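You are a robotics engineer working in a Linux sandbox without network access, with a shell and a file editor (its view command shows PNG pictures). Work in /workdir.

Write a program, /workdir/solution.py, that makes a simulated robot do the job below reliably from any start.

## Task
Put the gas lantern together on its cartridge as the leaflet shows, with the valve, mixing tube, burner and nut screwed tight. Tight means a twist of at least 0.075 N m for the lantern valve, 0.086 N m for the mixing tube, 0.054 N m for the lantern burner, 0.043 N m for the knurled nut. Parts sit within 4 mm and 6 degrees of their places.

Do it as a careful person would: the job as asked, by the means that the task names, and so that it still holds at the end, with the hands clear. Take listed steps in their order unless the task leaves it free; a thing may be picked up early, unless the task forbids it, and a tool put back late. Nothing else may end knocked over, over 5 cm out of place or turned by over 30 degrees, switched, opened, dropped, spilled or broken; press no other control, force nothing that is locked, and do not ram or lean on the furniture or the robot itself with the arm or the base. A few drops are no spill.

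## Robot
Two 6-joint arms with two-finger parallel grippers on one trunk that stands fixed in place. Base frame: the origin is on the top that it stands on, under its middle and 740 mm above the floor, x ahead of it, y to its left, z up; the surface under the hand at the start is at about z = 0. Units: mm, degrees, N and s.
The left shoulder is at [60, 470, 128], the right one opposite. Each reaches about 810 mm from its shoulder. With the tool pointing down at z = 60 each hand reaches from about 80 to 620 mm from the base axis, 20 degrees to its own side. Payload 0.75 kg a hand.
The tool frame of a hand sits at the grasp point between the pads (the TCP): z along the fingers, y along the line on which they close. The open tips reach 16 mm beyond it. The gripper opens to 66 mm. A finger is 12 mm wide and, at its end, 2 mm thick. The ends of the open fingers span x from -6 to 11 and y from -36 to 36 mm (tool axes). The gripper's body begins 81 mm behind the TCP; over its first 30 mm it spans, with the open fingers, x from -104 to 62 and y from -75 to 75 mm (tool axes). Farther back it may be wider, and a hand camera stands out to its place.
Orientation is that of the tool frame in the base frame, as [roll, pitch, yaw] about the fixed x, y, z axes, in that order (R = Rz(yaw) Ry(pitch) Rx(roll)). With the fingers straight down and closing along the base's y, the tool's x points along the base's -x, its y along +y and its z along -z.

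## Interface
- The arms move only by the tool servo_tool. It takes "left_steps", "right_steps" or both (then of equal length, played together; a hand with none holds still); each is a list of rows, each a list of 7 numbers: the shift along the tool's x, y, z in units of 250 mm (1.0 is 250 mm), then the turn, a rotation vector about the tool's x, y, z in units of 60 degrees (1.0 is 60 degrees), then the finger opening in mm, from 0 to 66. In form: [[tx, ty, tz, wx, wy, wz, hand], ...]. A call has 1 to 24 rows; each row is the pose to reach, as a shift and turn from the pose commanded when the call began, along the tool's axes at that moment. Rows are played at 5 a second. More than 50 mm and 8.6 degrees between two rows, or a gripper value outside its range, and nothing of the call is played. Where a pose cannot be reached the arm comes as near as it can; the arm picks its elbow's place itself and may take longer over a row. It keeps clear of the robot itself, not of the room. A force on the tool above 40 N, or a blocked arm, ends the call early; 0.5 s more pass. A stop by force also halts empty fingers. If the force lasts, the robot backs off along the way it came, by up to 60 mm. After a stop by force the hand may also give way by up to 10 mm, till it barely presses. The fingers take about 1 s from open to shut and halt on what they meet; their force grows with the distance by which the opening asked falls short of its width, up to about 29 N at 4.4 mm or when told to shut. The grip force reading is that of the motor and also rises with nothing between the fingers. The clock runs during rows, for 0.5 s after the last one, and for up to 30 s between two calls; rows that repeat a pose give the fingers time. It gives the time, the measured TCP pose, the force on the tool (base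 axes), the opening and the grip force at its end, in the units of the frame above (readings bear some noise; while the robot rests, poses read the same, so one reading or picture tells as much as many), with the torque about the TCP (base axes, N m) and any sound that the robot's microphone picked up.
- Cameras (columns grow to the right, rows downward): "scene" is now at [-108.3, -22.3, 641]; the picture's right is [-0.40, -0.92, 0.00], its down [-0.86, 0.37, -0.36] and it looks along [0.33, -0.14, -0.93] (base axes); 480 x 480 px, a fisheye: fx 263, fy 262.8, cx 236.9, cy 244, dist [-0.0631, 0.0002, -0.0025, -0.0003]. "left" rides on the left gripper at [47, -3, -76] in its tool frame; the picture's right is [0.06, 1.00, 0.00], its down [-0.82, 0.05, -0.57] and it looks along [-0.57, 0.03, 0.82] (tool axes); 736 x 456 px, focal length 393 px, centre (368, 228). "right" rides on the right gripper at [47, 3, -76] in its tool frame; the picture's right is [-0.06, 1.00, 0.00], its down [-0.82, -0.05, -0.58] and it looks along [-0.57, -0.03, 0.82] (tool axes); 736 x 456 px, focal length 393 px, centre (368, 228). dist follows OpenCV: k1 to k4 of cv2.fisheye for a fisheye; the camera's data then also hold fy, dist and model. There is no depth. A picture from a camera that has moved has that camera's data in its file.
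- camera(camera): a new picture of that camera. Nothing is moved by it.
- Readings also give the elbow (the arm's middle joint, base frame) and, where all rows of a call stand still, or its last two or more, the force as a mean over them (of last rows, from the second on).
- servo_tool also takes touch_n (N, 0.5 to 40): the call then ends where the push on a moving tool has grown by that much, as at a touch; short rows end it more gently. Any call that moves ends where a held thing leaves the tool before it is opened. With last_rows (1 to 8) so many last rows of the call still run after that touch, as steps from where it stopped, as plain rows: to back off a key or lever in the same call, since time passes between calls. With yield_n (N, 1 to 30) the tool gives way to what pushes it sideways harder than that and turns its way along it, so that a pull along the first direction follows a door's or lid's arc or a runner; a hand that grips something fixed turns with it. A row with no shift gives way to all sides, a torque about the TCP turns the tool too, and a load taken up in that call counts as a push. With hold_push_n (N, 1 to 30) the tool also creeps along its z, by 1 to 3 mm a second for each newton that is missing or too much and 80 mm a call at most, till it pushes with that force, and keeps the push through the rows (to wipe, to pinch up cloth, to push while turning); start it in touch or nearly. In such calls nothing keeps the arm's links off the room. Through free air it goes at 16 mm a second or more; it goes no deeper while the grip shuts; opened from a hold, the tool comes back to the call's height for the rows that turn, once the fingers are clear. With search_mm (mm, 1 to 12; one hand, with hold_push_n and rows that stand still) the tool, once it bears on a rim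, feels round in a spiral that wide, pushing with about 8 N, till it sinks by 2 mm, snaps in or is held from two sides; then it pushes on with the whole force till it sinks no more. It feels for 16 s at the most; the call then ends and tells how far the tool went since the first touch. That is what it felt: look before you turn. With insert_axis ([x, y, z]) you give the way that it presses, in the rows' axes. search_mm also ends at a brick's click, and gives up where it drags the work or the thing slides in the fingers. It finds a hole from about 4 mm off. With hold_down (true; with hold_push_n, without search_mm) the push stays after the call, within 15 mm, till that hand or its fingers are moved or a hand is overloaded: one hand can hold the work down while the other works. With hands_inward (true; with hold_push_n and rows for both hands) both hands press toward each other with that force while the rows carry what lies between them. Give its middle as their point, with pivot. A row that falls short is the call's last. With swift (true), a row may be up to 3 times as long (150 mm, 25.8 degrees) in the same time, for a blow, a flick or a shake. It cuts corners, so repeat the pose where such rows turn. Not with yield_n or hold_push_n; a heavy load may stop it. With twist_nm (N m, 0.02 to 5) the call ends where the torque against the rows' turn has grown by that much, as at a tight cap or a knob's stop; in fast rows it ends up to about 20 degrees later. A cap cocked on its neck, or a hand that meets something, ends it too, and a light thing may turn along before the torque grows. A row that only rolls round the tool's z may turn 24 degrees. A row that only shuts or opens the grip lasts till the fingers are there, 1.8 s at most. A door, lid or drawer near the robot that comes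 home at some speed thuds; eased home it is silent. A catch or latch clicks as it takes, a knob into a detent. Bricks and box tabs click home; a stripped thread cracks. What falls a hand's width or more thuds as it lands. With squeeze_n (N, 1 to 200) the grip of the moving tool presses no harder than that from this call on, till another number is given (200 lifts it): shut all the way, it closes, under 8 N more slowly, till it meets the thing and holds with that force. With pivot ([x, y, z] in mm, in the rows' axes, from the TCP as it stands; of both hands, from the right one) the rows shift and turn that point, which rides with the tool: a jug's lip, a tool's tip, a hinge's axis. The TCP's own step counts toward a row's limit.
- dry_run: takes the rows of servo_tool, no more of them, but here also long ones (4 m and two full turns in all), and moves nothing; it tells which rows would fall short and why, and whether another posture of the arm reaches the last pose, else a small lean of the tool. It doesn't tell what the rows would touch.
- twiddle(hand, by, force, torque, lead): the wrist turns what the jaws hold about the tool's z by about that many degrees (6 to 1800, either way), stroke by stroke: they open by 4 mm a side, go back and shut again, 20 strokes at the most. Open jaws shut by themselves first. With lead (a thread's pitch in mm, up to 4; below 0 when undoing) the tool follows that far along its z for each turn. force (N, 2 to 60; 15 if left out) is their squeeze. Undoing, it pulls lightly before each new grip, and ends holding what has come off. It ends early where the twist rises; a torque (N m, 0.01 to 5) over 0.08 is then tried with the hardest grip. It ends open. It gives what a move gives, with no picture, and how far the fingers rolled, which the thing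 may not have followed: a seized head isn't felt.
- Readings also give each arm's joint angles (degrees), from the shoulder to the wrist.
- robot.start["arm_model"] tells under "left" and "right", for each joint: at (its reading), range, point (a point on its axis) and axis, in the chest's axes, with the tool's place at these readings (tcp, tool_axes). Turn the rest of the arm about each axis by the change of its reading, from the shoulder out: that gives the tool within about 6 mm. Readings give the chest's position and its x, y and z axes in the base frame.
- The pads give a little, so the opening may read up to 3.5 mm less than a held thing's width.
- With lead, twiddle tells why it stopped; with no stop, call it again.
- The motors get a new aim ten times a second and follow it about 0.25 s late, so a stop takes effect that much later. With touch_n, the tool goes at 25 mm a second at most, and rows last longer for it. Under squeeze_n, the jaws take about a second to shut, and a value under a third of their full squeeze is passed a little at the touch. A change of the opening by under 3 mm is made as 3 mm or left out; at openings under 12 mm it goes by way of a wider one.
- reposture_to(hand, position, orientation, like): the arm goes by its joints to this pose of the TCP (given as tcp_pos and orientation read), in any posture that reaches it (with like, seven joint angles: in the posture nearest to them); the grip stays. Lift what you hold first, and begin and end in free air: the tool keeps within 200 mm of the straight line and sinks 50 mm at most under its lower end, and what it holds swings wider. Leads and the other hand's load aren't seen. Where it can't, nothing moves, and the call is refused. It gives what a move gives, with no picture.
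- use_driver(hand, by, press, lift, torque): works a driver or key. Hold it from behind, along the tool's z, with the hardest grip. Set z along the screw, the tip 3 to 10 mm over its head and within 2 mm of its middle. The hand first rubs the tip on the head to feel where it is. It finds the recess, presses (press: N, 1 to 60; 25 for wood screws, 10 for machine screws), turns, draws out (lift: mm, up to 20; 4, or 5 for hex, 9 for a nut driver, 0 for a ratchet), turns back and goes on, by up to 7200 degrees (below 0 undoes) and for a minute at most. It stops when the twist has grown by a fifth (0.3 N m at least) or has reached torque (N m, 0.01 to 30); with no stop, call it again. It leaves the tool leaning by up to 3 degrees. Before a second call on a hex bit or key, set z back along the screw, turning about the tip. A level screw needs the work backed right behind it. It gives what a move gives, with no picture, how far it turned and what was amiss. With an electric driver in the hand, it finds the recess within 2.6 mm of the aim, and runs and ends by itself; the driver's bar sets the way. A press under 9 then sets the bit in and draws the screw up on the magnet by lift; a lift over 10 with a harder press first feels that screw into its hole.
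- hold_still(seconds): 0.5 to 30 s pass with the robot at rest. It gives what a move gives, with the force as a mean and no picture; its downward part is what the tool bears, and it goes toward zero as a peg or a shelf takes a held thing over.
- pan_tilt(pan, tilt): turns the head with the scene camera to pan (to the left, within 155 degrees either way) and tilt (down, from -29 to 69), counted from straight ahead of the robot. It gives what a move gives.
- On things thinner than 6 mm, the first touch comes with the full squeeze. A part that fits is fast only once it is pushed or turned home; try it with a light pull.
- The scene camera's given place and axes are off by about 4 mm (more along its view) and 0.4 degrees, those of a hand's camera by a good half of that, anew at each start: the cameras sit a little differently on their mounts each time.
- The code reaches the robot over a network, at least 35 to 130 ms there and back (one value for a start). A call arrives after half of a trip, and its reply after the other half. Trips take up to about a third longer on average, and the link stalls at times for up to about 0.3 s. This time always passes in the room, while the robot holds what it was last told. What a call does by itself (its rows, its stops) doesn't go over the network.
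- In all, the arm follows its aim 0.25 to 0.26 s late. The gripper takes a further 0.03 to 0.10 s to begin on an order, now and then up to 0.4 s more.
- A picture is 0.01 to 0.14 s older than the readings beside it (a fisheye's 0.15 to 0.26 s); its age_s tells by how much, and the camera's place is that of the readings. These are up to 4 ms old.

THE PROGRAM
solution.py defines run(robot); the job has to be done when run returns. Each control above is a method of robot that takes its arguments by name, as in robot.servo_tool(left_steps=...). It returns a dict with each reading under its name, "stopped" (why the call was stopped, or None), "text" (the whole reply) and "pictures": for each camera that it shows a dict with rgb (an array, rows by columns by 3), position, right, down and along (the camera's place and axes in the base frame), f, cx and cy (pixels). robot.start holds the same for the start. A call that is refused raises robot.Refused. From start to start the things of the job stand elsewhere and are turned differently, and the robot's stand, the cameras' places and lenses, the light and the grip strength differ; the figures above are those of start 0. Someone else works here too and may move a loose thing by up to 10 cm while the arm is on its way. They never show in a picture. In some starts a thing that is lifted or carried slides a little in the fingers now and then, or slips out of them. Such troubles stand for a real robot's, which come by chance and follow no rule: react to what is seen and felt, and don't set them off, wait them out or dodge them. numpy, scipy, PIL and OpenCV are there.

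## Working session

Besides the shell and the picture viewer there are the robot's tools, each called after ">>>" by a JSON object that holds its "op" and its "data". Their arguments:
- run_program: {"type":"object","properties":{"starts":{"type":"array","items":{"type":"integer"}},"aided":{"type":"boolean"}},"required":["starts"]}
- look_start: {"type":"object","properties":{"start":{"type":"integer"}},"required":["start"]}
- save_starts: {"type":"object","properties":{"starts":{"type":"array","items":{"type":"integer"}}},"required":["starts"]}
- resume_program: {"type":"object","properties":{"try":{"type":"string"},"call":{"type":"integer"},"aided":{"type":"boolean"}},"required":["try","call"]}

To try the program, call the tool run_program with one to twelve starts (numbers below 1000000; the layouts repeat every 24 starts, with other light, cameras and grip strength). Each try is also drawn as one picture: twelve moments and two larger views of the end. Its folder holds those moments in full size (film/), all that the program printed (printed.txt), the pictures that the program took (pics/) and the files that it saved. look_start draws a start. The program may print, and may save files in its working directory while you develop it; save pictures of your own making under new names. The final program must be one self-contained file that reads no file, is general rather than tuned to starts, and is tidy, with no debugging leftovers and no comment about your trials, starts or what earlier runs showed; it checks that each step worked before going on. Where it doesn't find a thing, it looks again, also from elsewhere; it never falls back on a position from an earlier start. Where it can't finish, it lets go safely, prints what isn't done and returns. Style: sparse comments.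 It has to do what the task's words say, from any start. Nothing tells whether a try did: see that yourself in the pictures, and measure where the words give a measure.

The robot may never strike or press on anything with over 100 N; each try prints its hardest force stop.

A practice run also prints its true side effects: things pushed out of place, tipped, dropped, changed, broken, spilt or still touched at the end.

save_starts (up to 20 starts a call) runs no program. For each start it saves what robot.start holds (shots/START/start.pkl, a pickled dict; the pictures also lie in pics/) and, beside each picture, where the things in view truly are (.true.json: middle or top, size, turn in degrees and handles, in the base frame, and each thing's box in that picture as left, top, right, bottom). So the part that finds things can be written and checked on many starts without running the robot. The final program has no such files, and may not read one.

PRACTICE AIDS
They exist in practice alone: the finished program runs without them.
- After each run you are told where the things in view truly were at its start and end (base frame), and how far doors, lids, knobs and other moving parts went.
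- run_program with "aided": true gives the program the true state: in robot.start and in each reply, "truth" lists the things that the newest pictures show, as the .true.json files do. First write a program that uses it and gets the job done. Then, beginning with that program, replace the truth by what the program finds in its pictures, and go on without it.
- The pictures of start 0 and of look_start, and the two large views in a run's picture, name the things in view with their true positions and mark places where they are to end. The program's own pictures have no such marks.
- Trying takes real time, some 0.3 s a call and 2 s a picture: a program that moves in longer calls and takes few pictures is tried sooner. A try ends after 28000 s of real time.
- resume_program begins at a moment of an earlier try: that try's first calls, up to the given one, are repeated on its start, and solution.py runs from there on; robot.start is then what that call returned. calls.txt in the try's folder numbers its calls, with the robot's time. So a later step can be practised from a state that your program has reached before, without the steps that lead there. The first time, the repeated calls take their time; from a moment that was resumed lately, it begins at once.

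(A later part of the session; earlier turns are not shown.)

```bash
cd /workdir && cat src/c_arm.py src/d_cell.py
```

```text
# ---------------------------------------------------------------- arms

SHOULDER, ROLL = np.eye(6)[[1, 5]]
STIFFNESS = 2e5  # of the shoulder, N mm a radian


class Trouble(Exception):
    """A step did not work."""


def hand_axes(heading, lean=0.):
    """Fingers down, the camera looking toward heading; lean tips the fingers that way."""
    return rot(heading * UP) @ rot([0, -lean, 0]) @ np.diag([-1, 1, -1.])


class Arm:
    """One arm. Joint angles are as read; poses are true ones, as far as the filter knows them."""
    JOINTS = [0, 1, 3, 4, 5, 6]

    def __init__(self, robot, est, side):
        self.robot, self.est, self.side = robot, est, side
        model, chest = robot.start['arm_model'][side], np.array(robot.start['chest position'])
        self.zero = np.radians(model['at'])[self.JOINTS]
        self.points, self.axes = np.array(model['point'])[self.JOINTS] + chest, unit(np.array(model['axis'])[self.JOINTS])
        self.home = pose(model['tcp'] + chest, squared(model['tool_axes']))
        self.low, self.high = np.radians(model['range'])[self.JOINTS].T + np.array([[3 * DEG], [-3 * DEG]])
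        self.low[2] = 22 * DEG
        self.shoulder, self.sense = self.points[1], np.sign(self.axes[0, 2])
        self.base = Frame(est, sigma=np.array([6, 2, 1, .1 * DEG, .2 * DEG, 0]))
        self.slot = est.claim()
        est.forget(self.slot, np.array([.6, .6, .6, 1.5, 2.5, 3]) * DEG)
        self.tool = Frame(est, self)
        self.held, self.parked = None, False
        self.read(robot.start)
        self.aim, self.opening = self.q + self.friction(self.q)[0], min(self.width, 66.)
        mount = inv(self.chain(self.q)[0]) @ View(robot.start['pictures'][side]).given
        self.eye = Frame(est, self.tool, mount, spread(2, 2.5, .25, .25))

    def chain(self, q):
        """The nominal tool pose, and a point and the direction of each joint's axis."""
        R, t, P, A = np.eye(3), np.zeros(3), np.zeros((6, 3)), np.zeros((6, 3))
        for j in range(6):
            P[j], A[j] = R @ self.points[j] + t, R @ self.axes[j]
            R = R @ rot(self.axes[j] * (q[j] - self.zero[j]))
            t = P[j] - R @ self.points[j]
        return pose(t, R) @ self.home, P, A

    def slopes(self, q):
        T, P, A = self.chain(q)
        return T, np.c_[np.cross(A, T[:3, 3] - P), A].T

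    def locate(self):
        B, J = self.base.locate()
        T, P, A = self.chain(self.q + self.est.x[self.slot])
        A = A @ B[:3, :3].T
        J[:, self.slot] = np.c_[np.cross(apply(B, P), A), A].T
        return B @ T, J

    def at(self, q):
        return self.base.local @ self.chain(q + self.est.x[self.slot])[0]

    def solve(self, T, seed=None):
        """The joint angles that put the tool at T, or None."""
        T, offsets = inv(self.base.local) @ T, self.est.x[self.slot]
        if seed is None:
            waist = self.radial(T[:3, 3] - 200 * T[:3, 2])
            seed = np.r_[self.sense * waist, np.radians([10, 80, 0, 90]), self.sense * wrap(waist - bearing(-T[:3, 0]))]
        q = seed.copy()
        for _ in range(14):
            now, J = self.slopes(q + offsets)
            miss = gap(T, now)
            if np.abs(miss * [1, 1, 1, 300, 300, 300]).max() < .02:
                return q
            step = np.linalg.lstsq(J, miss, rcond=None)[0]
            q = np.clip(q + step / max(1, np.abs(step).max() / .5), self.low, self.high)
        return None

    def radial(self, point):
        return bearing(point - self.shoulder)

    def read(self, reply):
        """Takes in a reply; the tool's pose sharpens the rounded joint angles."""
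        self.reply, self.width = reply, reply[self.side + '_gripper_width']
        roll, pitch, yaw = np.radians(reply[self.side + '_orientation'])
        told = pose(reply[self.side + '_tcp_pos'], rot([0, 0, yaw]) @ rot([0, pitch, 0]) @ rot([roll, 0, 0]))
        q = np.radians(reply[self.side + '_joint angles'])[self.JOINTS]
        T, J = self.slopes(q)
        weight = 1 / spread(.1, .1, .04, .04)
        self.q = q + np.linalg.lstsq(np.vstack([J * weight[:, None], np.eye(6) / (.035 * DEG)]),
                                     np.r_[gap(told, T) * weight, np.zeros(6)], rcond=None)[0]
        self.est.forget(self.tool.slot, spread(.12, .15, .035, .035))

    def friction(self, q):
        """Middle and half width of the band by which each joint trails its command."""
        reach = np.linalg.norm((self.chain(q)[1][4] - self.shoulder)[:2])
        return (np.array([0, .45 - .0037 * reach, -.38, 0, 0, 0]) * DEG,
                np.array([.08, .22 + .0019 * reach, .17, .13, .06, .12]) * DEG)

    def send(self, aims, opening=None, **options):
        """Commands the joints along aims; tells why the arm stopped early, if it did."""
        if opening is not None:
            self.opening = float(np.clip(opening, 0, 66))
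        rows = []
        for a, b in zip([self.aim] + list(aims), aims):
            d = gap(self.chain(b)[0], self.chain(a)[0])
            n = int(max(np.linalg.norm(d[:3]) / 36, np.linalg.norm(d[3:]) / (7 * DEG),
                        np.abs(b - a)[:5].max() / (5 * DEG))) + 1
            rows += [a + (b - a) * (k + 1) / n for k in range(n)]
        for k in range(0, len(rows), 24):
            back = inv(self.chain(self.aim)[0])
            steps = [gap(back @ self.chain(q)[0], np.eye(4)) for q in rows[k:k + 24]]
            steps = [[*(d[:3] / 250).tolist(), *(d[3:] / (60 * DEG)).tolist(), self.opening] for d in steps]
            self.read(self.robot.servo_tool(**{self.side + '_steps': steps}, **options))
            self.aim = rows[k:k + 24][-1]
            if self.reply['stopped']:
                self.aim = self.q.copy()
                return self.reply['stopped']
        return None

    def follow(self, path, opening=None, **options):
        """Leads the joints along path, commanding ahead of their friction."""
        begin = last = self.q
        aims = []
        for q in path:
            middle, half = self.friction(q)
            side = np.sign(q - last) * (np.abs(q - last) > .04 * DEG)
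            if not aims:
                aims.append(last + self.friction(last)[0] + side * half)
            aims.append(q + middle + side * half)
            begin, last = last, q
        stopped = self.send(aims + aims[-1:], opening, **options)
        if not stopped:
            miss = (self.q - last) * (np.abs(last - begin) > .3 * DEG)
            self.aim = self.aim + miss * np.clip(np.abs(miss) / DEG, .25, 1)
        return stopped

    def line(self, T, step=12.):
        """Joint angles along the straight way to T; None if it leaves the arm's range."""
        start, path = self.at(self.q), [self.q]
        d = gap(T, start)
        n = int(max(np.linalg.norm(d[:3]) / step, np.linalg.norm(d[3:]) / (6 * DEG))) + 1
        for k in range(n):
            path.append(self.solve(moved(start, d * (k + 1) / n), path[-1]))
            if path[-1] is None:
                return None
        return path[1:]

    def glide(self, T, step=12., opening=None, **options):
        path = self.line(T, step)
        if path is None:
            raise Trouble('out of reach')
        return self.follow(path, opening, **options)

    def poise(self, T, point=(0, 0, 0), lift=4., aside=.5, tries=4):
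        """Gets ready to come down to T by the shoulder alone; a fading shake frees the other joints of friction."""
        goal = self.solve(T, self.q)
        if goal is None:
            raise Trouble('out of reach')
        J = self.slopes(goal)[1]
        hover = goal + SHOULDER * lift / J[2, 1]
        shake = np.array([.35, 0, .6, -.6 * np.sign(J[:2, 0] @ J[:2, 3]), -.7 * np.sign(J[:2, 2] @ J[:2, 4]), .4]) * DEG
        for _ in range(tries):
            middle, half = self.friction(goal)
            off = hover[1] - self.q[1]
            rows = [hover + middle + SHOULDER * np.sign(off) * half[1]] * 2 if abs(off * J[2, 1]) > 1.5 else []
            if self.send(rows + [hover + middle + k * shake for k in (1, -.85, .7, -.55, .4, -.3, .2, -.1, 0)]):
                raise Trouble('the arm was stopped')
            self.aim = self.aim + .8 * (self.q - hover) * (1 - SHOULDER * (.6 if rows else 1))
            miss = apply(T, np.array(point)) - apply(self.at(self.q + SHOULDER * (goal[1] - self.q[1])), np.array(point))
            log('   poise', miss, (self.q - hover) / DEG)
            if np.linalg.norm(miss[:2]) < aside and abs((hover[1] - self.q[1]) * J[2, 1]) < lift - 1:
                break

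    def sink(self, depth, push=0., rows=4):
        """Lowers the tool by the shoulder alone; what it meets is pressed by about push (N) more."""
        lever = self.slopes(self.q)[1][2, 1]
        middle, half = self.friction(self.q)
        edge = self.q[1] + middle[1] + half[1]
        ends = np.linspace(edge, edge - (depth + push * lever ** 2 / STIFFNESS) / lever, rows)
        return self.send([self.aim + SHOULDER * (end - self.aim[1]) for end in [*ends, ends[-1]]])

    def roll(self, angle, step=20 * DEG, **options):
        """Turns the hand about its own z; tells why it stopped early, if it did."""
        n = int(np.ceil(abs(angle) / step))
        for k in range(0, n, 22):
            turns = angle / n * np.arange(1, min(22, n - k) + 1)
            steps = [[0, 0, 0, 0, 0, float(turn / (60 * DEG)), self.opening] for turn in [*turns, turns[-1]]]
            self.read(self.robot.servo_tool(**{self.side + '_steps': steps}, **options))
            self.aim = self.aim + ROLL * self.sense * turns[-1]
            if self.reply['stopped']:
                self.aim = self.q.copy()
                return self.reply['stopped']
        return None

    def ease(self):
        """Stops pressing."""
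        self.send([self.q + self.friction(self.q)[0]] * 2)

    def grip(self, opening, rows=5, **options):
        return self.send([self.aim] * rows, opening, **options)

    def body(self, opening=None):
        """Points that outline the fingers and the hand, in the tool frame."""
        half = (self.opening if opening is None else opening) / 2
        fingers = [(x, s * (half + y), z) for s in (1, -1) for z, xs, y in
                   ((16, (-2, 8), 2), (-2, (-9, 12), 10), (-21, (-16, 0, 17), 19), (-45, (-24, -7, 10, 28), 26),
                    (-65, (-24, -7, 10, 28), 34)) for x in xs]
        rail = [(x, y, -81) for x in range(-36, 37, 18) for y in np.linspace(-75, 75, 9)]
        spine = [(x, y, -81) for x in (-104, -87, -70, -53, 62) for y in (-34, -17, 0, 17, 34)]
        upper = [(x, y, z) for x, y in ((-36, 75), (36, 75), (0, 75), (-104, 34), (-104, 0), (62, 34), (62, 0))
                 for y in {y, -y} for z in (-115, -150)]
        return np.array(fingers + rail + spine + upper + [(47, y, -68) for y in (-18, 0, 18)] + [(0, 0, -200)], float)


# ---------------------------------------------------------------- the table

STANDING = spread(0, .15, .1, 0)
FAINT = {'guard': .1, 'globe': .19}


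class Part(Frame):
    def __init__(self, est, name):
        super().__init__(est)
        self.name, self.shape, self.found, self.leads = name, SHAPES[name], False, []

    @property
    def foot(self):
        return self.T[:3, 3]


def seen_as(T, sigma):
    """The covariance, in a camera's axes, of deviations in the axes of T."""
    M = np.kron(np.eye(2), T[:3, :3]) * sigma
    return M @ M.T


def fit_noise(shape, T):
    """What a fitted pose may be off by through the shape's model."""
    sight, size = T[:3, 3] * .003, max(2 * shape.radius, shape.height)
    noise = np.diag(np.r_[[.08] * 3, [.12 / size] * 3] ** 2)
    noise[:3, :3] += np.outer(sight, sight)
    return noise


class Cell:
    """The robot and what it knows of the table."""

    def __init__(self, robot):
        self.robot, self.est = robot, Filter()
        self.arms = [Arm(robot, self.est, side) for side in ('left', 'right')]
        self.parts = {name: Part(self.est, name) for name in SHAPES}
        self.cartridge = self.parts['cartridge']
        self.leaflet = self.table = None

    # ---- looking

    def snap(self, arm):
        view = View(self.robot.camera(camera=arm.side)['pictures'][arm.side])
        doubt = np.trace(self.est.P[arm.slot, arm.slot])
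        self.est.loosen(arm.tool.slot, np.r_[[150 * doubt] * 3, [doubt / 2] * 3])
        fingers = Fingers(arm.width)
        T, H = self.est.relative(arm.eye, arm.tool)
        if arm.held is None and arm.width > 15:
            fit = self.best_fit(view, fingers, [(T, H @ self.est.P @ H.T + np.diag(spread(.1, .1, .05, .05) ** 2))])
            if fit and fit.score > .45:
                self.est.absorb(arm.eye, arm.tool, fit, np.diag(spread(.2, .2, .15, .15) ** 2), 40)
        view.cover([apply(inv(arm.eye.local), outline) for outline in fingers.outlines])
        view.maps, view.arm = None, arm
        return view

    def best_fit(self, view, shape, guesses, others=()):
        """The best fit for any of the guesses, each a pose and its covariance."""
        tries = sorted(((score, start, T, cov) for T, cov in guesses
                        for score, start in scan(view, shape, T, cov, others)), key=lambda t: -t[0])
        fits = [Fit(view, shape, start, T, cov, others) for _, start, T, cov in tries[:5]]
        return max((fit for fit in fits if fit.count >= 20), key=lambda fit: fit.merit, default=None)

    def in_front(self, view, part, T):
        """The known parts that may hide a part at T."""
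        back, others = inv(view.arm.eye.T), []
        middle = apply(T, part.shape.height / 2 * UP)
        for other in self.parts.values():
            if other.found and other is not part:
                S = back @ other.T
                centre = apply(S, other.shape.height / 2 * UP)
                sizes = sum(np.hypot(p.shape.radius, p.shape.height / 2) / np.linalg.norm(c)
                            for p, c in ((part, middle), (other, centre)))
                if np.linalg.norm(unit(centre) - unit(middle)) < sizes * 1.2:
                    others.append((other.shape, S))
        return others

    def in_sight(self, view, part, spot=None):
        """The share of a part's edges that the view would show."""
        T = inv(view.arm.eye.T) @ (part.T if spot is None else pose(spot))
        middle = apply(T, part.shape.height / 2 * UP)
        if middle[2] < 40 or np.abs(view.project(middle) / view.size - .5).max() > .75:
            return 0.
        whole = len(view.outline(part.shape, T, 6)[0])
        return view.outline(part.shape, T, 6, self.in_front(view, part, T))[3].sum() / max(whole, 1)

    def convincing(self, part, fit, least=.33):
        return fit is not None and fit.score > least + 1.2 / np.sqrt(fit.count) - FAINT.get(part.name, 0)

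    def track(self, view, part, slack=spread(2)):
        """Measures a part near where it is expected; slack is how far it may have moved unseen."""
        eye = view.arm.eye
        T, H = self.est.relative(eye, part)
        noise = fit_noise(part.shape, T)
        fit = self.best_fit(view, part.shape, [(T, H @ self.est.P @ H.T + noise + seen_as(T, slack))],
                            self.in_front(view, part, T))
        if not self.convincing(part, fit):
            return None
        if not self.est.absorb(eye, part, fit, noise, 25):
            self.est.loosen(part.slot, slack + spread(.2, .2, .1))
            self.est.absorb(eye, part, fit, noise)
        return fit

    def discover(self, view, part, spots, reach=14.):
        """Looks for a part standing on the table near any of the spots."""
        eye, guesses = view.arm.eye, []
        sigma = STANDING + spread(reach, yaw=6 * (part.name == 'holder'))
        part.found = False
        for spot in spots:
            for yaw in range(0, 180, 20 if part.name == 'holder' else 180):
                part.put(None, pose(spot, rot(yaw * DEG * UP)), sigma)
                T, H = self.est.relative(eye, part)
                guesses.append((T, H @ self.est.P @ H.T + fit_noise(part.shape, T)))
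        fit = self.best_fit(view, part.shape, guesses)
        if not self.convincing(part, fit, .47) or fit.share < .6 or fit.count < 30:
            return None
        T = eye.T @ fit.T
        sight = np.linspace(T[:3, 3] + 10 * UP, eye.T[:3, 3], 30)
        if self.occupied(T[:3, 3], part.shape.radius - 5) or self.room(sight, []) < 0:
            return None
        part.put(None, pose(T[:3, 3] * [1, 1, 0], rot(bearing(T[:, 0]) * UP)), sigma * [2, 2, 1, 1, 1, 1])
        part.found = self.est.absorb(eye, part, fit, fit_noise(part.shape, fit.T), 40)
        return fit if part.found else None

    def occupied(self, spot, radius):
        return any(p.found and p.parent is None and np.linalg.norm((p.foot - spot)[:2]) < p.shape.radius + radius
                   for p in self.parts.values())

    def overview(self, parts):
        """Ranks the places where the scene camera may show each of the parts."""
        view = View(self.robot.camera(camera='scene')['pictures']['scene'])
        back = inv(view.given)
        self.table = np.median(view.tint(apply(back, np.mgrid[0:400:15, -400:400:15, :1].reshape(3, -1).T)), 0)
        if self.leaflet is None:
            self.leaflet = find_leaflet(view, self.table)
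        tiles = [np.array([x, y, 0.]) for x in range(-90, 480, 70) for y in range(-490, 491, 70)]
        for part in parts:
            leads = []
            for tile in tiles:
                for yaw in range(0, 90, 30 if part.name == 'holder' else 90):
                    T = back @ pose(tile, rot(yaw * DEG * UP))
                    leads += [(score - .15 * off_colour(view, part.name, S, self.table), (view.given @ S)[:3, 3] * [1, 1, 0])
                              for score, S in scan(view, part.shape, T, seen_as(back, np.array([17, 16, 0, 0, 0, 0])))]
            part.leads = []
            for score, spot in sorted(leads, key=lambda lead: -lead[0]):
                if all(np.linalg.norm(spot - other) > 28 for _, other in part.leads) and self.room(spot[None] + 12 * UP, []) > 5:
                    part.leads.append((score, spot))

    def survey(self, parts):
        """Looks at the best leads with the hands till the parts are found."""
        for _ in range(24):
            missing = [part for part in parts if not part.found]
            for part in missing:
                part.leads = [(s, spot) for s, spot in part.leads if not self.occupied(spot, part.shape.radius - 8)]
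            missing = [part for part in missing if part.leads]
            if not missing:
                break
            part = max(missing, key=lambda p: p.leads[0][0])
            spot = part.leads[0][1]
            arm = self.nearer(spot)
            tried = part.leads[0]
            if self.face(arm, spot + part.shape.height / 2 * UP, 200 + part.shape.height / 2):
                view = self.snap(arm)
                self.refresh(view)
                for other in sorted(missing, key=lambda p: -p.leads[0][0]):
                    self.check_leads(view, other)
            part.leads = [lead for lead in part.leads if lead is not tried]
        return all(part.found for part in parts)

    def check_leads(self, view, part):
        back = inv(view.arm.eye.T)
        near = [lead for lead in part.leads[:40] if np.linalg.norm(apply(back, lead[1])) < 360
                and self.in_sight(view, part, lead[1]) > .8][:4]
        if near and not self.discover(view, part, [spot for _, spot in near]):
            part.leads = [(score - .1 * any(spot is s for _, s in near), spot) for score, spot in part.leads]
            part.leads.sort(key=lambda lead: -lead[0])

    def refresh(self, view):
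        """Measures the known parts on the table that the view shows well; notes those that are gone."""
        back = inv(view.arm.eye.T)
        for part in self.parts.values():
            if part.found and part.parent is None:
                T = back @ part.T
                if np.linalg.norm(T[:3, 3]) < 380 and self.in_sight(view, part) > .6:
                    self.track(view, part)

    def calibrate(self, arm):
        """Looks at the cartridge from several sides to learn the arm's errors."""
        part, seen = self.cartridge, 0
        for spin, lean, opening in ((0, 0, 66), (65, 0, 50), (-65, 0, 40), (0, 22, 60), (30, 10, 66), (-30, 10, 66)):
            if seen == 4 or not (part.found or part.leads):
                break
            spot = part.foot if part.found else part.leads[0][1]
            if not self.face(arm, spot + 60 * UP, 250, [spin], [lean, lean + 15], opening):
                continue
            view = self.snap(arm)
            if (part.found and self.track(view, part)) or self.discover(view, part, [spot]):
                seen += 1
            elif len(part.leads) > 1 and spin < 0:
                part.leads.pop(0)
        if seen < 3:
            raise Trouble('the cartridge was not found')

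    # ---- moving

    def nearer(self, point):
        return min(self.arms, key=lambda arm: np.linalg.norm((point - arm.shoulder)[:2]))

    def obstacles(self, *ignored):
        """Upright cylinders (x, y, radius, foot, top) around everything that stands about."""
        rows = [(*arm.shoulder[:2], radius, 0, top) for arm in self.arms for radius, top in ((100, 45), (60, 165))]
        for part in self.parts.values():
            if part in ignored or any(part is arm.held for arm in self.arms):
                continue
            if part.found:
                x, y, z = part.foot
                tiers = TIERS.get(part.name, [(part.shape.radius, part.shape.height)])
                rows += [(x, y, radius, z, z + top) for radius, top in tiers]
            elif part.leads:
                rows.append((*part.leads[0][1][:2], part.shape.radius + 12, 0, part.shape.height))
        return rows

    def room(self, P, obstacles):
        """The least distance of the points from the obstacles, the mast and the leaflet."""
        least = np.min(np.hypot(P[:, 0] + .25 * P[:, 2], P[:, 1]) - 42)
        if self.leaflet is not None:
            x, y, z = apply(inv(self.leaflet), P).T
            least = min(least, np.max([np.abs(x) - 218, .45 * z - .89 * y - 8, y - 200, z - 272], 0).min())
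        if obstacles:
            x, y, radius, foot, top = np.array(obstacles).T[:, :, None]
            aside, above = np.hypot(P[:, 0] - x, P[:, 1] - y) - radius, np.maximum(P[:, 2] - top, foot - P[:, 2])
            least = min(least, np.maximum(aside, above).min())
        return least

    def hull(self, arm, opening=None):
        """Points that outline a hand with its load, in the tool frame."""
        if arm.held is None:
            return arm.body(opening)
        shape = arm.held.shape
        load = np.vstack([CIRCLE * shape.radius + z * shape.height * UP for z in (0, .5, 1)] + [[0, 0, 0]])
        return np.vstack([arm.body(arm.width), apply(arm.held.local, load)])

    def travel(self, arm, T, opening=None):
        """Takes the hand to T through free air, by the way that leaves most room."""
        goal = arm.solve(T)
        if goal is None:
            raise Trouble('out of reach')
        for other in self.arms:
            if other is not arm:
                self.park(other)
        hull, obstacles = self.hull(arm, max(arm.opening, opening or 0)), self.obstacles()

        def room(q):
            P = apply(arm.at(q), hull)
            return min(self.room(P, obstacles), P[:, 2].min())

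        def stations(q):
            S, found = arm.at(q), [[]]
            inward = -toward(arm.radial(S[:3, 3]))
            for up, back in ((50, 0), (110, 0), (0, 110), (50, 130), (180, 0), (110, 200)):
                via = arm.solve(pose(up * UP + back * inward) @ S, q)
                if via is not None:
                    found.append([via])
            return found

        def length(path):
            return sum(np.abs(b - a)[:5].max() for a, b in zip(path, path[1:]))

        ends, best = (room(arm.q), room(goal)), (-np.inf, None)
        for path in sorted(([arm.q] + a + b + [goal] for a in stations(arm.q) for b in stations(goal)), key=length):
            way = np.vstack([np.linspace(a, b, int(np.abs(b - a).max() / (3 * DEG)) + 2)[1:] for a, b in zip(path, path[1:])])
            spare = np.inf
            for q in way:
                wanted = min(35, *(end + 60 * np.abs(q - e)[:5].max() for end, e in zip(ends, (arm.q, goal))))
                spare = min(spare, room(q) - wanted)
                if spare < best[0]:
                    break
            if spare > best[0]:
                best = (spare, path)
            if spare > -3:
                break
        path = best[1]
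        ease = goal + (path[-2] - goal) * min(.5, 1.2 * DEG / np.abs(path[-2] - goal).max(initial=1e-6))
        arm.parked = False
        if arm.follow(path[1:-1] + [ease, goal], opening):
            raise Trouble('the arm was stopped on its way')

    def park(self, arm):
        if not arm.parked:
            arm.parked = True
            others = [(other, other.parked) for other in self.arms if other is not arm]
            for other, _ in others:
                other.parked = True
            self.travel(arm, pose(arm.shoulder * [1, 1, 0] + [190, 0, 250], hand_axes(0)))
            for other, parked in others:
                other.parked = parked
            arm.parked = True

    def face(self, arm, point, distance, spins=(0, 40, -40, 80, -80), leans=(0, 15, 30), opening=66):
        """Takes the camera to where it shows a point between the fingers; tells whether there is such a place."""
        hull, obstacles = self.hull(arm, opening), self.obstacles()
        target = arm.eye.local[:3, 3] + distance * np.array([-.42, 0, .91])
        for lean in leans:
            for spin in spins:
                R = hand_axes(arm.radial(point) + spin * DEG, lean * DEG)
                T = pose(point - R @ target, R)
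                if self.room(apply(T, hull), obstacles) > 25 and arm.solve(T) is not None:
                    self.travel(arm, T, opening)
                    return True
        return False


TIERS = {'cartridge': [(76, 10), (57, 62), (42, 78), (18, 86), (5, 95)], 'valve': [(36, 26), (16, 30), (8, 44)],
         'holder': [(31, 12), (7, 25)], 'tube': [(14, 28), (7, 55)], 'burner': [(12, 19), (3, 94)],
         'shield': [(33, 3), (11, 14)], 'hood': [(47, 5), (32, 9), (18, 25)]}
```

```bash
cd /workdir && cat src/e_job.py src/z_debug.py dev/x4.py dev/mk.py lg.sh mont.py build.sh
```

```text
# ---------------------------------------------------------------- the job

class Step:
    """How a part is held and where it goes.

    It is held at height z, side from its axis, with the finger tips deep beyond that point. Its foot has to
    pass over at the height over, has to find its way in at entry and ends at home; thread is the way that
    it is screwed, and twist what makes it tight (N m).
    """

    def __init__(self, z, deep, width, opening, over, entry, home, thread=0., twist=0., side=0., squeeze=200,
                 leans=(0,)):
        self.z, self.deep, self.width, self.opening, self.side = z, deep, width, opening, side
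        self.over, self.entry, self.home, self.thread, self.twist = over, entry, home, thread, twist
        self.squeeze, self.leans = squeeze, np.radians(leans)

    def tool(self, foot, heading, lean):
        R = hand_axes(heading, lean)
        return pose(foot + self.z * UP + R @ [0, self.side, self.deep - 16], R)


LEAFLET = {
    'valve': Step(38, 5.5, 15.6, 30, 95, 95, 86, thread=3, twist=.075),
    'jet': Step(14, 4, 11.3, 26, 130, 130, 122),
    'seat': Step(11.5, 2, 2, 16, 143, 130, 116, side=40.9),
    'tube': Step(15, 6, 27.5, 42, 143, 130, 118, thread=3, twist=.086),
    'burner': Step(11, 5, 23.8, 40, 173, 173, 164, thread=3, twist=.054),
    'mantle': Step(16, 6, 28, 42, 258, 258, 182.5, squeeze=4, leans=(0, 15, 30, 45, 60)),
    'guard': Step(69, 8, 2.6, 16, 258, 131, 118, side=36.3, leans=(45, 55, 65)),
    'globe': Step(88, 7, 59.8, 66, 258, 125, 118, squeeze=12, leans=(0, 30, 45, 55, 65)),
    'shield': Step(9.5, 4, 22.2, 38, 258, 258, 218, leans=(0, 15, 30, 45)),
    'hood': Step(19, 4, 36, 52, 258, 258, 232, leans=(0, 15, 30, 45)),
    'nut': Step(8, 4.5, 25.8, 40, 258, 258, 249, thread=3, twist=.043),
}


class Job(Cell):
    def axis(self, z):
        return self.cartridge.foot * [1, 1, 0] + z * UP

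    def stack(self):
        return [self.cartridge] + [part for part in self.parts.values() if part.parent is self.cartridge]

    # ---- planning

    def best_heading(self, arm, part, foot, lean, lift, ignored, headings=None):
        """The best rating and heading with which the arm can hold a part at foot and raise it by lift."""
        step, radial, best = LEAFLET[part.name], arm.radial(foot), (-np.inf, None)
        hull, obstacles = arm.body(step.opening), self.obstacles(part, *ignored)
        for heading in radial + np.arange(-165, 166, 15) * DEG if headings is None else headings:
            T = step.tool(foot, heading, lean)
            room = min(self.room(apply(raised(T, z), hull), obstacles) for z in (0, 30, 60))
            rating = min(room, 22) - 3 * abs(wrap(heading - radial)) - 4 * lean
            if room > 0 and rating > best[0]:
                ends = [arm.solve(raised(T, z)) for z in (0, lift)]
                if all(q is not None for q in ends):
                    best = max(best, (rating - 6 * max(abs(q[3]) for q in ends), heading))
        return best

    def plan(self, part):
        """The arm, its lean and its headings at the part and at the lantern; None if no arm can do both."""
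        step, best = LEAFLET[part.name], (-np.inf, None)
        flats = bearing(part.T[:, 0]) + np.arange(6) * np.pi / 3 if part.name == 'jet' else None
        for arm in self.arms:
            for lean in step.leans:
                there = self.best_heading(arm, part, self.axis(step.home), lean, step.over - step.home + 14, self.stack())
                if there[1] is not None:
                    here = self.best_heading(arm, part, part.foot, lean, 70, [part.parent], flats)
                    if here[0] + there[0] > best[0]:
                        best = (here[0] + there[0], (arm, lean, here[1], there[1]))
        log('plan', part.name, best[0], best[1] and (best[1][0].side, np.degrees(best[1][1:])))
        return best[1]

    # ---- handling

    def look(self, arm, *parts):
        """Measures the parts in a new picture; tells whether the first was seen."""
        view = self.snap(arm)
        return [self.track(view, part) for part in parts if self.in_sight(view, part) > .15 or part is parts[0]][0]

    def close_on(self, arm, part, heading, lean):
        step = LEAFLET[part.name]
        T = step.tool(part.foot, heading, lean)
        arm.poise(T, (0, 0, 10))
        arm.sink(arm.at(arm.q)[2, 3] - T[2, 3])
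        log('sunk', gap(arm.at(arm.q), T))
        arm.ease()
        arm.grip(0, 7, squeeze_n=step.squeeze)
        log('width', arm.width)
        held = inv(arm.tool.T) @ part.T
        held[1, 3] = -step.side
        part.put(arm.tool, held, np.array([.8, .5, .8, 1.5 * DEG, 1.5 * DEG, 1.5 * DEG]))
        arm.held = part

    def take(self, arm, part, heading, lean):
        """Closes the fingers on a part that stands about, and lifts it."""
        step, sought = LEAFLET[part.name], part.parent or part
        high = max(part.shape.height - step.z + step.deep + 8, 20)
        self.travel(arm, raised(step.tool(part.foot, heading, lean), high + 35), step.opening)
        for z in (high, 5):
            if not self.look(arm, sought):
                raise Trouble('the %s is not where it was' % part.name)
            arm.glide(raised(step.tool(part.foot, heading, lean), z), 8)
        self.close_on(arm, part, heading, lean)
        arm.glide(raised(arm.at(arm.q), 40))
        self.look(arm, part)
        log('held', part.local[:3, 3], part.local[:3, 2] / DEG, 'width', arm.width)

    def holding(self, arm, foot, heading):
        """The tool pose that has the held part upright at foot."""
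        local = arm.held.local
        up = local[:3, 2]
        side = unit(np.array([0, 1., 0]) - up[1] * up)
        R = rot(heading * UP) @ np.array([np.cross(side, up), side, up])
        return pose(foot - R @ local[:3, 3], R)

    def lower(self, arm, part, heading):
        """Brings the held part down the lantern's axis till it rests."""
        step, below = LEAFLET[part.name], self.stack()
        below = [self.cartridge] + below[1:][-2:]
        self.travel(arm, self.holding(arm, self.axis(step.over + 10), heading))
        self.look(arm, part, *below)
        for entry in sorted({step.over, step.entry}, reverse=True):
            if entry < step.over:
                arm.glide(self.holding(arm, self.axis(entry + 5), heading), 6)
                self.look(arm, part, *below)
            for _ in range(5):
                arm.poise(self.holding(arm, self.axis(entry), heading), part.local[:3, 3], 4)
                arm.sink(part.foot[2] - entry + 5, 1)
                show(self, arm, 'entry')
                if part.foot[2] < entry - 2.5:
                    break
                arm.glide(self.holding(arm, self.axis(entry + 5), heading))
                self.look(arm, part, *below)
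            else:
                raise Trouble('the %s does not go on' % part.name)
        rest = step.home + step.thread
        if part.foot[2] > rest + 12:
            arm.glide(self.holding(arm, self.axis(rest + 6), heading), 6)
            show(self, arm, 'slid')
        arm.sink(max(part.foot[2] - rest, 0), 2.5)
        show(self, arm, 'rests')

    def release(self, arm):
        """Opens the fingers on the part, which then counts to the lantern."""
        part = arm.held
        arm.ease()
        T = inv(self.cartridge.T) @ part.T
        arm.grip(LEAFLET[part.name].opening)
        part.put(self.cartridge, pose(T[2, 3] * UP, rot(bearing(T[:, 0]) * UP)), spread(.3, 1.5, .6))
        self.est.loosen(self.cartridge.slot, spread(.7))
        arm.held = None

    def screw(self, arm, part):
        """Turns the held part clockwise, stroke by stroke, till it is tight."""
        step, end = LEAFLET[part.name], 168 * DEG
        for _ in range(12):
            arm.sink(0, 5)
            while end - arm.sense * arm.q[5] > 8 * DEG:
                if arm.roll(end - 6 * DEG - arm.sense * arm.q[5], 7 * DEG, twist_nm=.09) is None:
                    break
                show(self, arm, 'stop')
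                arm.sink(0, 10)
                for _ in range(4):
                    arm.roll(1.2 * DEG)
                    twist = self.robot.hold_still(seconds=.5)[arm.side + '_wrist_torque'][2]
                    show(self, arm, 'twist %.2f' % twist)
                    if twist > 1.5 * step.twist + .05:
                        return
            show(self, arm, 'stroke')
            self.release(arm)
            arm.roll(-end - arm.sense * arm.q[5])
            self.look(arm, part, self.cartridge)
            log('now at', part.local[:3, 3], tru(part.name), tru('cartridge'))
            self.close_on(arm, part, bearing(-arm.at(arm.q)[:, 0]), 0)
        raise Trouble('the %s does not get tight' % part.name)

    def mount(self, part):
        step = LEAFLET[part.name]
        arm, lean, here, there = self.plan(part)
        self.take(arm, part, here, lean)
        checkpoint(self, part.name + '_held')
        self.lower(arm, part, there)
        if step.thread:
            self.screw(arm, part)
        self.release(arm)
        T = arm.at(arm.q)
        arm.glide(raised(T, part.shape.height - step.z + step.deep + 5) if lean == 0 else T @ pose(-45 * UP))
        self.look(arm, part, self.cartridge)
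        log('MOUNTED', part.name, part.local[:3, 3], part.local[:3, 2] / DEG, tru(part.name), tru('cartridge'))


# ================================================================ debug only
import pickle, time, os
np.set_printoptions(suppress=True, precision=2, linewidth=220)
NAMES={'cartridge':'gas cartridge','valve':'lantern valve','holder':'jet holder','seat':'globe seat','tube':'mixing tube','burner':'lantern burner','mantle':'mesh mantle','guard':'wire guard','globe':'glass globe','shield':'heat shield','hood':'lantern hood','nut':'knurled nut','jet':'gas jet'}
LOGF=open('log.txt','w')
def log(*a):
    print('[%d]'%Spy.n,*a,file=LOGF,flush=True)
class Spy:
    n=0; pic=0; truth={}
    def __init__(s,r): s.r=r; s.start=r.start; s.Refused=r.Refused; s.take(r.start)
    def take(s,out):
        for t in out.get('truth') or []: Spy.truth[t['name']]=dict(t,call=Spy.n)
    def __getattr__(s,k):
        f=getattr(s.r,k)
        def call(**kw):
            out=f(**kw); Spy.n+=1; s.take(out)
            if k=='camera': Spy.pic+=1
            else:
                extra=[l for l in out['text'].split('\n') if l and l.split(':')[0] not in out]
                if extra or out.get('stopped'): log('   REPLY',k,out.get('stopped'),extra)
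            return out
        return call
def tru(name):
    t=Spy.truth.get(NAMES[name]); return t and (t['centre'],t['foot_top_z'],'yaw',t['yaw'],'tilt',t['tilt'],'@',t['call'])
_snap=Cell.snap; _best=Cell.best_fit; _absorb=Filter.absorb
CUR={}
def flush():
    if CUR: cv2.imwrite('v%03d.jpg'%CUR['n'],CUR['im'][...,::-1],[cv2.IMWRITE_JPEG_QUALITY,88]); CUR.clear()
def snap(self,arm):
    flush(); return _snap(self,arm)
def best_fit(self,view,shape,guesses,others=(),**kw):
    t0=time.process_time(); fit=_best(self,view,shape,guesses,others,**kw); name=next((n for n,s in SHAPES.items() if s is shape),'fingers')
    if not CUR: CUR.update(n=Spy.n,im=cv2.resize(np.clip(view.rgb*1.3,0,255).astype(np.uint8),None,fx=2,fy=2,interpolation=cv2.INTER_CUBIC))
    if fit:
        X,u,_,seen=view.outline(shape,fit.T,4,others)
        for x in (u[seen]+.5)*2-.5: cv2.circle(CUR['im'],(int(x[0]*8),int(x[1]*8)),7,(255,0,255) if fit.score>.4 else (0,255,255),-1,cv2.LINE_AA,3)
        fit.tag='%s score %.2f n %d share %.2f d %.0f (%.1fs)'%(name,fit.score,fit.count,fit.share,np.linalg.norm(fit.T[:3,3]),time.process_time()-t0)
        if name!='fingers': log('   fit',fit.tag)
    else: log('   fit',name,'none')
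    return fit
def absorb(self,eye,frame,fit,noise,gate=np.inf):
    T=self.relative(eye,frame)[0]; ok=_absorb(self,eye,frame,fit,noise,gate); d=gap(self.relative(eye,frame)[0],T); R=eye.T[:3,:3]
    if hasattr(frame,'name') or not ok: log('      ->',getattr(frame,'name',fit.tag),ok,'surprise %.1f'%self.surprise,'moved',R@d[:3],R@d[3:]/DEG)
    return ok
Cell.snap=snap; Cell.best_fit=best_fit; Filter.absorb=absorb
def state(c):
    for a in c.arms:
        sd=np.sqrt(np.diag(c.est.P)); k=np.r_[1,1,1,[1/DEG]*3]
        log(a.side,'off',c.est.x[a.slot]/DEG,'sd',sd[a.slot]/DEG,'base',c.est.x[a.base.slot]*k,'eye',c.est.x[a.eye.slot]*k,'sd',sd[a.eye.slot]*k)
    for p in c.parts.values():
        if p.found: log(p.name,p.foot,tru(p.name))
def checkpoint(c,tag):
    r=c.robot; c.robot=None
    for a in c.arms: a.robot=None; a.reply={k:v for k,v in a.reply.items() if k!='pictures'}
    class P(pickle.Pickler):
        def persistent_id(s,o):
            if isinstance(o,type) and o.__name__ in ('Cell','Job','Arm','Part','Frame','Filter'): return 'c:'+o.__name__
            for n,sh in SHAPES.items():
                if o is sh: return 's:'+n
    with open('cp_%s.pkl'%tag,'wb') as f: P(f).dump((Spy.n,c))
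    log('CHECKPOINT',tag); c.robot=r
    for a in c.arms: a.robot=r
def restore(data,robot):
    import io,base64,zlib
    class U(pickle.Unpickler):
        def persistent_load(s,k): return globals()[k[2:]] if k[0]=='c' else SHAPES[k[2:]]
    Spy.n,c=U(io.BytesIO(zlib.decompress(base64.b64decode(data)))).load(); c.robot=robot
    for a in c.arms: a.robot=robot
    return c
def show(c,arm,tag=''):
    r=arm.reply; s=arm.side
    f=arm.held.foot-c.axis(0) if arm.held else arm.at(arm.q)[:3,3]-c.axis(0)
    log(tag,'foot',f,'lag',(arm.aim-arm.q)/DEG,'q6 %.1f'%(arm.q[5]/DEG),'F',r[s+'_ft_force'],'M',r[s+'_wrist_torque'],'w',arm.width)
def run(robot):
    robot=Spy(robot)
    try:
        if 'CP' in globals(): c=restore(CP,robot)
        else:
            c=Job(robot)
            for a in c.arms: c.park(a)
            todo=[p for p in c.parts.values() if p.name!='jet']
            c.overview(todo)
            for a in c.arms: c.calibrate(a)
            log('survey',c.survey(todo),'cpu',time.process_time()); state(c)
            checkpoint(c,'survey')
        for a in c.arms: a.sense=np.sign(a.axes[0,2])
        jet=c.parts['jet']
        if jet.parent is None: jet.put(c.parts['holder'],pose(4*UP),spread(.1,.2,.3))
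        for name in LEAFLET:
            part=c.parts[name]
            if part.parent is not c.cartridge:
                part.found=True; c.mount(part); checkpoint(c,name)
    finally: flush()
import sys,zlib,base64
# usage: mk.py run_dir tag  -> dev/cp.py with CP data; prints call number
import pickletools,pickle,io
d=open('%s/cp_%s.pkl'%(sys.argv[1],sys.argv[2]),'rb').read()
open('dev/cp.py','w').write("CP=%r\n"%base64.b64encode(zlib.compress(d)).decode())
print([l for l in open(sys.argv[1]+'/log.txt') if 'CHECKPOINT '+sys.argv[2] in l])
#!/bin/bash
# lg.sh run [from-pattern]
sed -n "/${2:-.}/,\$p" /workdir/runs/$1*/log.txt | sed 's/  */ /g; s/\[ /[/g; s/\.0,/,/g; s/\.0\]/]/g' | grep -v -E -- "${3:-->|poise}" | cut -c1-${4:-190}
import sys,cv2,numpy as np,glob
# mont.py run n1 n2 ... -> /tmp/m.jpg (overlay pictures by call number)
d=glob.glob('/workdir/runs/%s*'%sys.argv[1])[0]; ims=[]
for n in sys.argv[2:]:
    im=cv2.imread('%s/v%03d.jpg'%(d,int(n)))
    if im is None: print('missing',n); continue
    if len(sys.argv)>3: im=cv2.resize(im,(736,456),interpolation=cv2.INTER_AREA)
    cv2.putText(im,n,(5,20),0,.7,(0,255,0),2); ims.append(im)
if len(ims)>1:
    while len(ims)%2: ims.append(ims[0]*0)
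    ims=[np.vstack([np.hstack(ims[i:i+2]) for i in range(0,len(ims),2)])]
cv2.imwrite('/tmp/m.jpg',ims[0],[cv2.IMWRITE_JPEG_QUALITY,92])
#!/bin/bash
cd /workdir; cat src/[a-y]_*.py "$@" > solution.py; python3 -m py_compile solution.py
```

```bash
cd /workdir && ./lg.sh 017 "CHECKPOINT guard$" "poise" 200; ls runs/017_start21 | head -100; ls runs/017_start21/film; tail -40 runs/017_start21/calls.txt | cut -c1-200
```

```text
[376] CHECKPOINT guard
[376] plan globe 39.62523225354951 ('right', array([30. , 36.47, 76.39]))
[379] fit globe score 0.54 n 151 share 0.32 d 217 (0.1s)
[379] -> globe True surprise 0.7 moved [0.07 -0.3 0.02] [-0.01 -0.02 0.06]
[381] fit globe score 0.44 n 346 share 0.59 d 183 (0.1s)
[381] -> globe True surprise 1.8 moved [-0.16 -0.06 0.08] [0.03 -0.06 -0.01]
[387] sunk [-0.69 0.53 1.77 0. -0. -0. ]
[389] width 58.8
[391] fit globe score 0.27 n 381 share 0.57 d 165 (0.2s)
[391] -> globe False surprise 31.1 moved [0. 0. 0.] [0. 0. 0.]
[391] -> globe True surprise 18.0 moved [2.74 3.01 -0.61] [2.11 -1.77 -0.01]
[391] held [42.46 0.8 89.25] [-26.57 -0.58 -50.76] width 58.6
[391] CHECKPOINT globe_held
[393] fit globe score 0.19 n 368 share 0.54 d 162 (0.2s)
[396] entry foot [0.94 0.45 254.39] lag [0.01 0.27 -0.36 0.08 -0.04 -0.02] q6 -3.8 F [-1.3, -1.1, 1] M [-0.28, 0.05, 0.01] w 58.6
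[398] fit globe score 0.20 n 362 share 0.61 d 164 (0.2s)
[398] fit mantle score 0.18 n 204 share 1.00 d 129 (0.0s)
[398] fit guard score 0.19 n 370 share 0.50 d 185 (0.1s)
[403] entry foot [0.78 0.07 125.43] lag [0.04 0.84 -0.39 0.02 -0.08 0.1 ] q6 -3.5 F [-2.2, -8.1, 11.3] M [-0.05, 0.02, 0.01] w 58.6
[405] fit globe score 0.20 n 359 share 0.63 d 166 (0.2s)
[405] fit mantle score 0.49 n 206 share 1.00 d 121 (0.0s)
[405] -> mantle False surprise 52.1 moved [0. 0. 0.] [0. 0. 0.]
[405] -> mantle True surprise 6.5 moved [1.7 3.56 0.56] [-0.26 0.14 0.01]
[405] fit guard score 0.21 n 460 share 0.60 d 173 (0.1s)
[410] entry foot [0.01 0.72 125.67] lag [-0.05 0.78 -0.38 0.21 0.07 -0.11] q6 -3.2 F [-0.4, -9.2, 6.7] M [-0.28, 0.07, 0.01] w 58.6
[412] fit globe score 0.19 n 352 share 0.61 d 166 (0.2s)
[412] fit mantle score 0.47 n 209 share 1.00 d 120 (0.0s)
[412] -> mantle False surprise 41.1 moved [0. 0. 0.] [0. 0. 0.]
[412] -> mantle True surprise 3.2 moved [0.46 1.61 0.41] [-0.14 0.08 0.01]
[412] fit guard score 0.20 n 373 share 0.53 d 172 (0.1s)
[415] entry foot [0.27 -0.12 125.41] lag [0.01 0.73 -0.29 0.12 -0.13 -0.01] q6 -3.4 F [-2, -9.8, 5.4] M [-0.11, 0.07, 0] w 58.6
[417] fit globe score 0.19 n 352 share 0.62 d 166 (0.2s)
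[417] fit mantle score 0.47 n 206 share 1.00 d 121 (0.0s)
[417] -> mantle True surprise 7.1 moved [-0.28 -0.56 -0.06] [-0.09 0.06 0. ]
[417] fit guard score 0.24 n 452 share 0.62 d 173 (0.1s)
[421] entry foot [1.07 1.57 130.25] lag [-0.02 1.03 0.06 0.15 -0.08 -0.11] q6 -3.5 F [-1.6, -11, 9.8] M [0.07, -0.03, 0.01] w 58.6
[423] fit globe score 0.23 n 350 share 0.61 d 165 (0.2s)
[423] -> globe False surprise 212.2 moved [0. 0. 0.] [0. 0. 0.]
[423] -> globe True surprise 3.0 moved [2.61 0.69 0.23] [0.01 -0.02 -0. ]
[423] fit mantle score 0.56 n 203 share 1.00 d 123 (0.0s)
[423] -> mantle True surprise 5.2 moved [0.12 0.17 0.2 ] [-0.1 0.03 0. ]
[423] fit guard score 0.30 n 428 share 0.59 d 174 (0.1s)
[423] -> guard False surprise 171.3 moved [0. 0. 0.] [0. 0. 0.]
[423] -> guard True surprise 12.1 moved [4.18 3.7 0.99] [-0.02 0.02 0. ]
[426] entry foot [0.24 0.83 124.62] lag [-0.09 0.7 -0.43 0.22 0.22 -0.4 ] q6 -2.7 F [-1.5, -9.3, 7.9] M [-0.08, 0.1, 0.01] w 58.6
[428] fit globe score 0.22 n 336 share 0.63 d 165 (0.2s)
[428] -> globe True surprise 7.8 moved [-0.21 0.19 -0.1 ] [-0.02 -0. 0.03]
[428] fit mantle score 0.55 n 209 share 1.00 d 120 (0.0s)
[428] -> mantle True surprise 13.2 moved [-0.15 -0.41 -0.29] [-0.08 0.05 -0.01]
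[428] fit guard score 0.26 n 481 share 0.64 d 174 (0.1s)
calls.txt
cp_burner.pkl
cp_burner_held.pkl
cp_globe_held.pkl
cp_guard.pkl
cp_guard_held.pkl
cp_jet.pkl
cp_jet_held.pkl
cp_mantle.pkl
cp_mantle_held.pkl
cp_seat.pkl
cp_seat_held.pkl
cp_tube.pkl
cp_tube_held.pkl
cp_valve.pkl
cp_valve_held.pkl
film
film.png
log.txt
pics
printed.txt
solution.py
v039.jpg
v041.jpg
v048.jpg
v050.jpg
v061.jpg
v073.jpg
v086.jpg
v104.jpg
v106.jpg
v108.jpg
v118.jpg
v120.jpg
v127.jpg
v134.jpg
v136.jpg
v138.jpg
v148.jpg
v150.jpg
v157.jpg
v166.jpg
v168.jpg
v170.jpg
v180.jpg
v182.jpg
v186.jpg
v197.jpg
v209.jpg
v222.jpg
v241.jpg
v244.jpg
v246.jpg
v256.jpg
v258.jpg
v270.jpg
v284.jpg
v299.jpg
v316.jpg
v319.jpg
v321.jpg
v331.jpg
v333.jpg
v344.jpg
v347.jpg
v349.jpg
v357.jpg
v359.jpg
v366.jpg
v376.jpg
v379.jpg
v381.jpg
v391.jpg
v393.jpg
v398.jpg
v405.jpg
v412.jpg
v417.jpg
v423.jpg
v428.jpg
00_94s.png
01_122s.png
02_146s.png
03_189s.png
04_243s.png
05_285s.png
06_356s.png
07_417s.png
08_518s.png
09_639s.png
10_758s.png
11_898s.png
389 821.5 s servo_tool
390 823.3 s servo_tool
391 823.4 s camera
392 828.9 s servo_tool
393 829.0 s camera
394 832.0 s servo_tool
395 834.4 s servo_tool
396 836.0 s servo_tool
397 841.2 s servo_tool
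398 841.3 s camera
399 844.4 s servo_tool
400 847.2 s servo_tool
401 850.0 s servo_tool
402 852.8 s servo_tool
403 854.4 s servo_tool
404 855.6 s servo_tool
405 855.7 s camera
406 858.9 s servo_tool
407 861.7 s servo_tool
408 864.4 s servo_tool
409 867.2 s servo_tool
410 868.8 s servo_tool
411 870.0 s servo_tool
412 870.1 s camera
413 873.3 s servo_tool
414 875.7 s servo_tool
415 877.4 s servo_tool
416 878.6 s servo_tool
417 878.6 s camera
418 881.8 s servo_tool
419 884.2 s servo_tool
420 886.6 s servo_tool
421 888.1 s servo_tool
422 889.3 s servo_tool
423 889.4 s camera
424 892.6 s servo_tool
425 895.0 s servo_tool
426 896.6 s servo_tool
427 897.8 s servo_tool
428 897.9 s camera
```

View /workdir/start0/pics/000_scene.png

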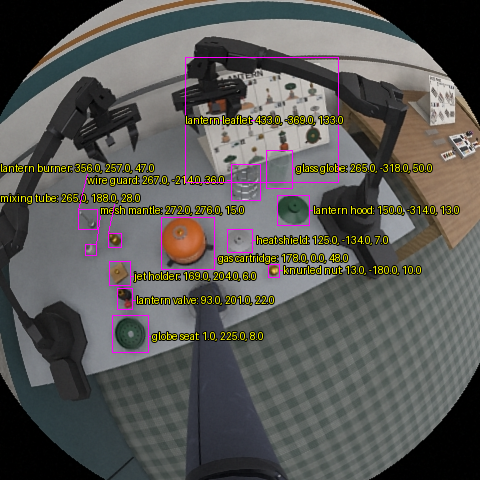

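```bash
cd /workdir && ls runs/017_start21/pics | tail -30; ls pics dev; python3 - <<'E'
import cv2,glob,numpy as np
fs=sorted(glob.glob('/workdir/runs/017_start21/pics/*right.png'))
print(fs[-12:])
E
```

```text
398_left.json
398_left.png
406_left.json
406_left.png
409_left.json
409_left.png
416_left.json
416_left.png
426_left.json
426_left.png
430_right.json
430_right.png
432_right.json
432_right.png
442_right.json
442_right.png
444_right.json
444_right.png
450_right.json
450_right.png
457_right.json
457_right.png
464_right.json
464_right.png
469_right.json
469_right.png
476_right.json
476_right.png
481_right.json
481_right.png
dev:
ba.pkl
ba.py
ba2.py
base0.py
bav.py
cal1.py
cal2.py
chk1.py
chk2.py
cp.py
e1.py
e2.py
e3.py
e4.py
e5.py
e6.py
fing.py
geo.py
k1.py
k2.py
k3.py
k4.py
k5.py
kin0.py
mk.py
shapes.py
sheet.py
t_col.py
t_leaf.py
t_leaf2.py
t_leaf3.py
t_scene.py
t_scene2.py
vis0.py
vis1.py
x1.py
x2.py
x3.py
x4.py

pics:
a.png
b.png
c.png
g_burner.png
g_cartridge.png
g_globe.png
g_guard.png
g_hood.png
g_mantle.png
g_nut.png
g_seat.png
g_shield.png
g_tube.png
g_valve.png
leaf0.png
leaf1.png
leaf2.png
sheet0.png
sheet1.png
sheet2.png
sheet3.png
['/workdir/runs/017_start21/pics/050_right.png', '/workdir/runs/017_start21/pics/430_right.png', '/workdir/runs/017_start21/pics/432_right.png', '/workdir/runs/017_start21/pics/442_right.png', '/workdir/runs/017_start21/pics/444_right.png', '/workdir/runs/017_start21/pics/450_right.png', '/workdir/runs/017_start21/pics/457_right.png', '/workdir/runs/017_start21/pics/464_right.png', '/workdir/runs/017_start21/pics/469_right.png', '/workdir/runs/017_start21/pics/476_right.png', '/workdir/runs/017_start21/pics/481_right.png']
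```

```bash
cd /workdir && python3 mont.py 017 379 381 391 393
```

```text
(no output)
```

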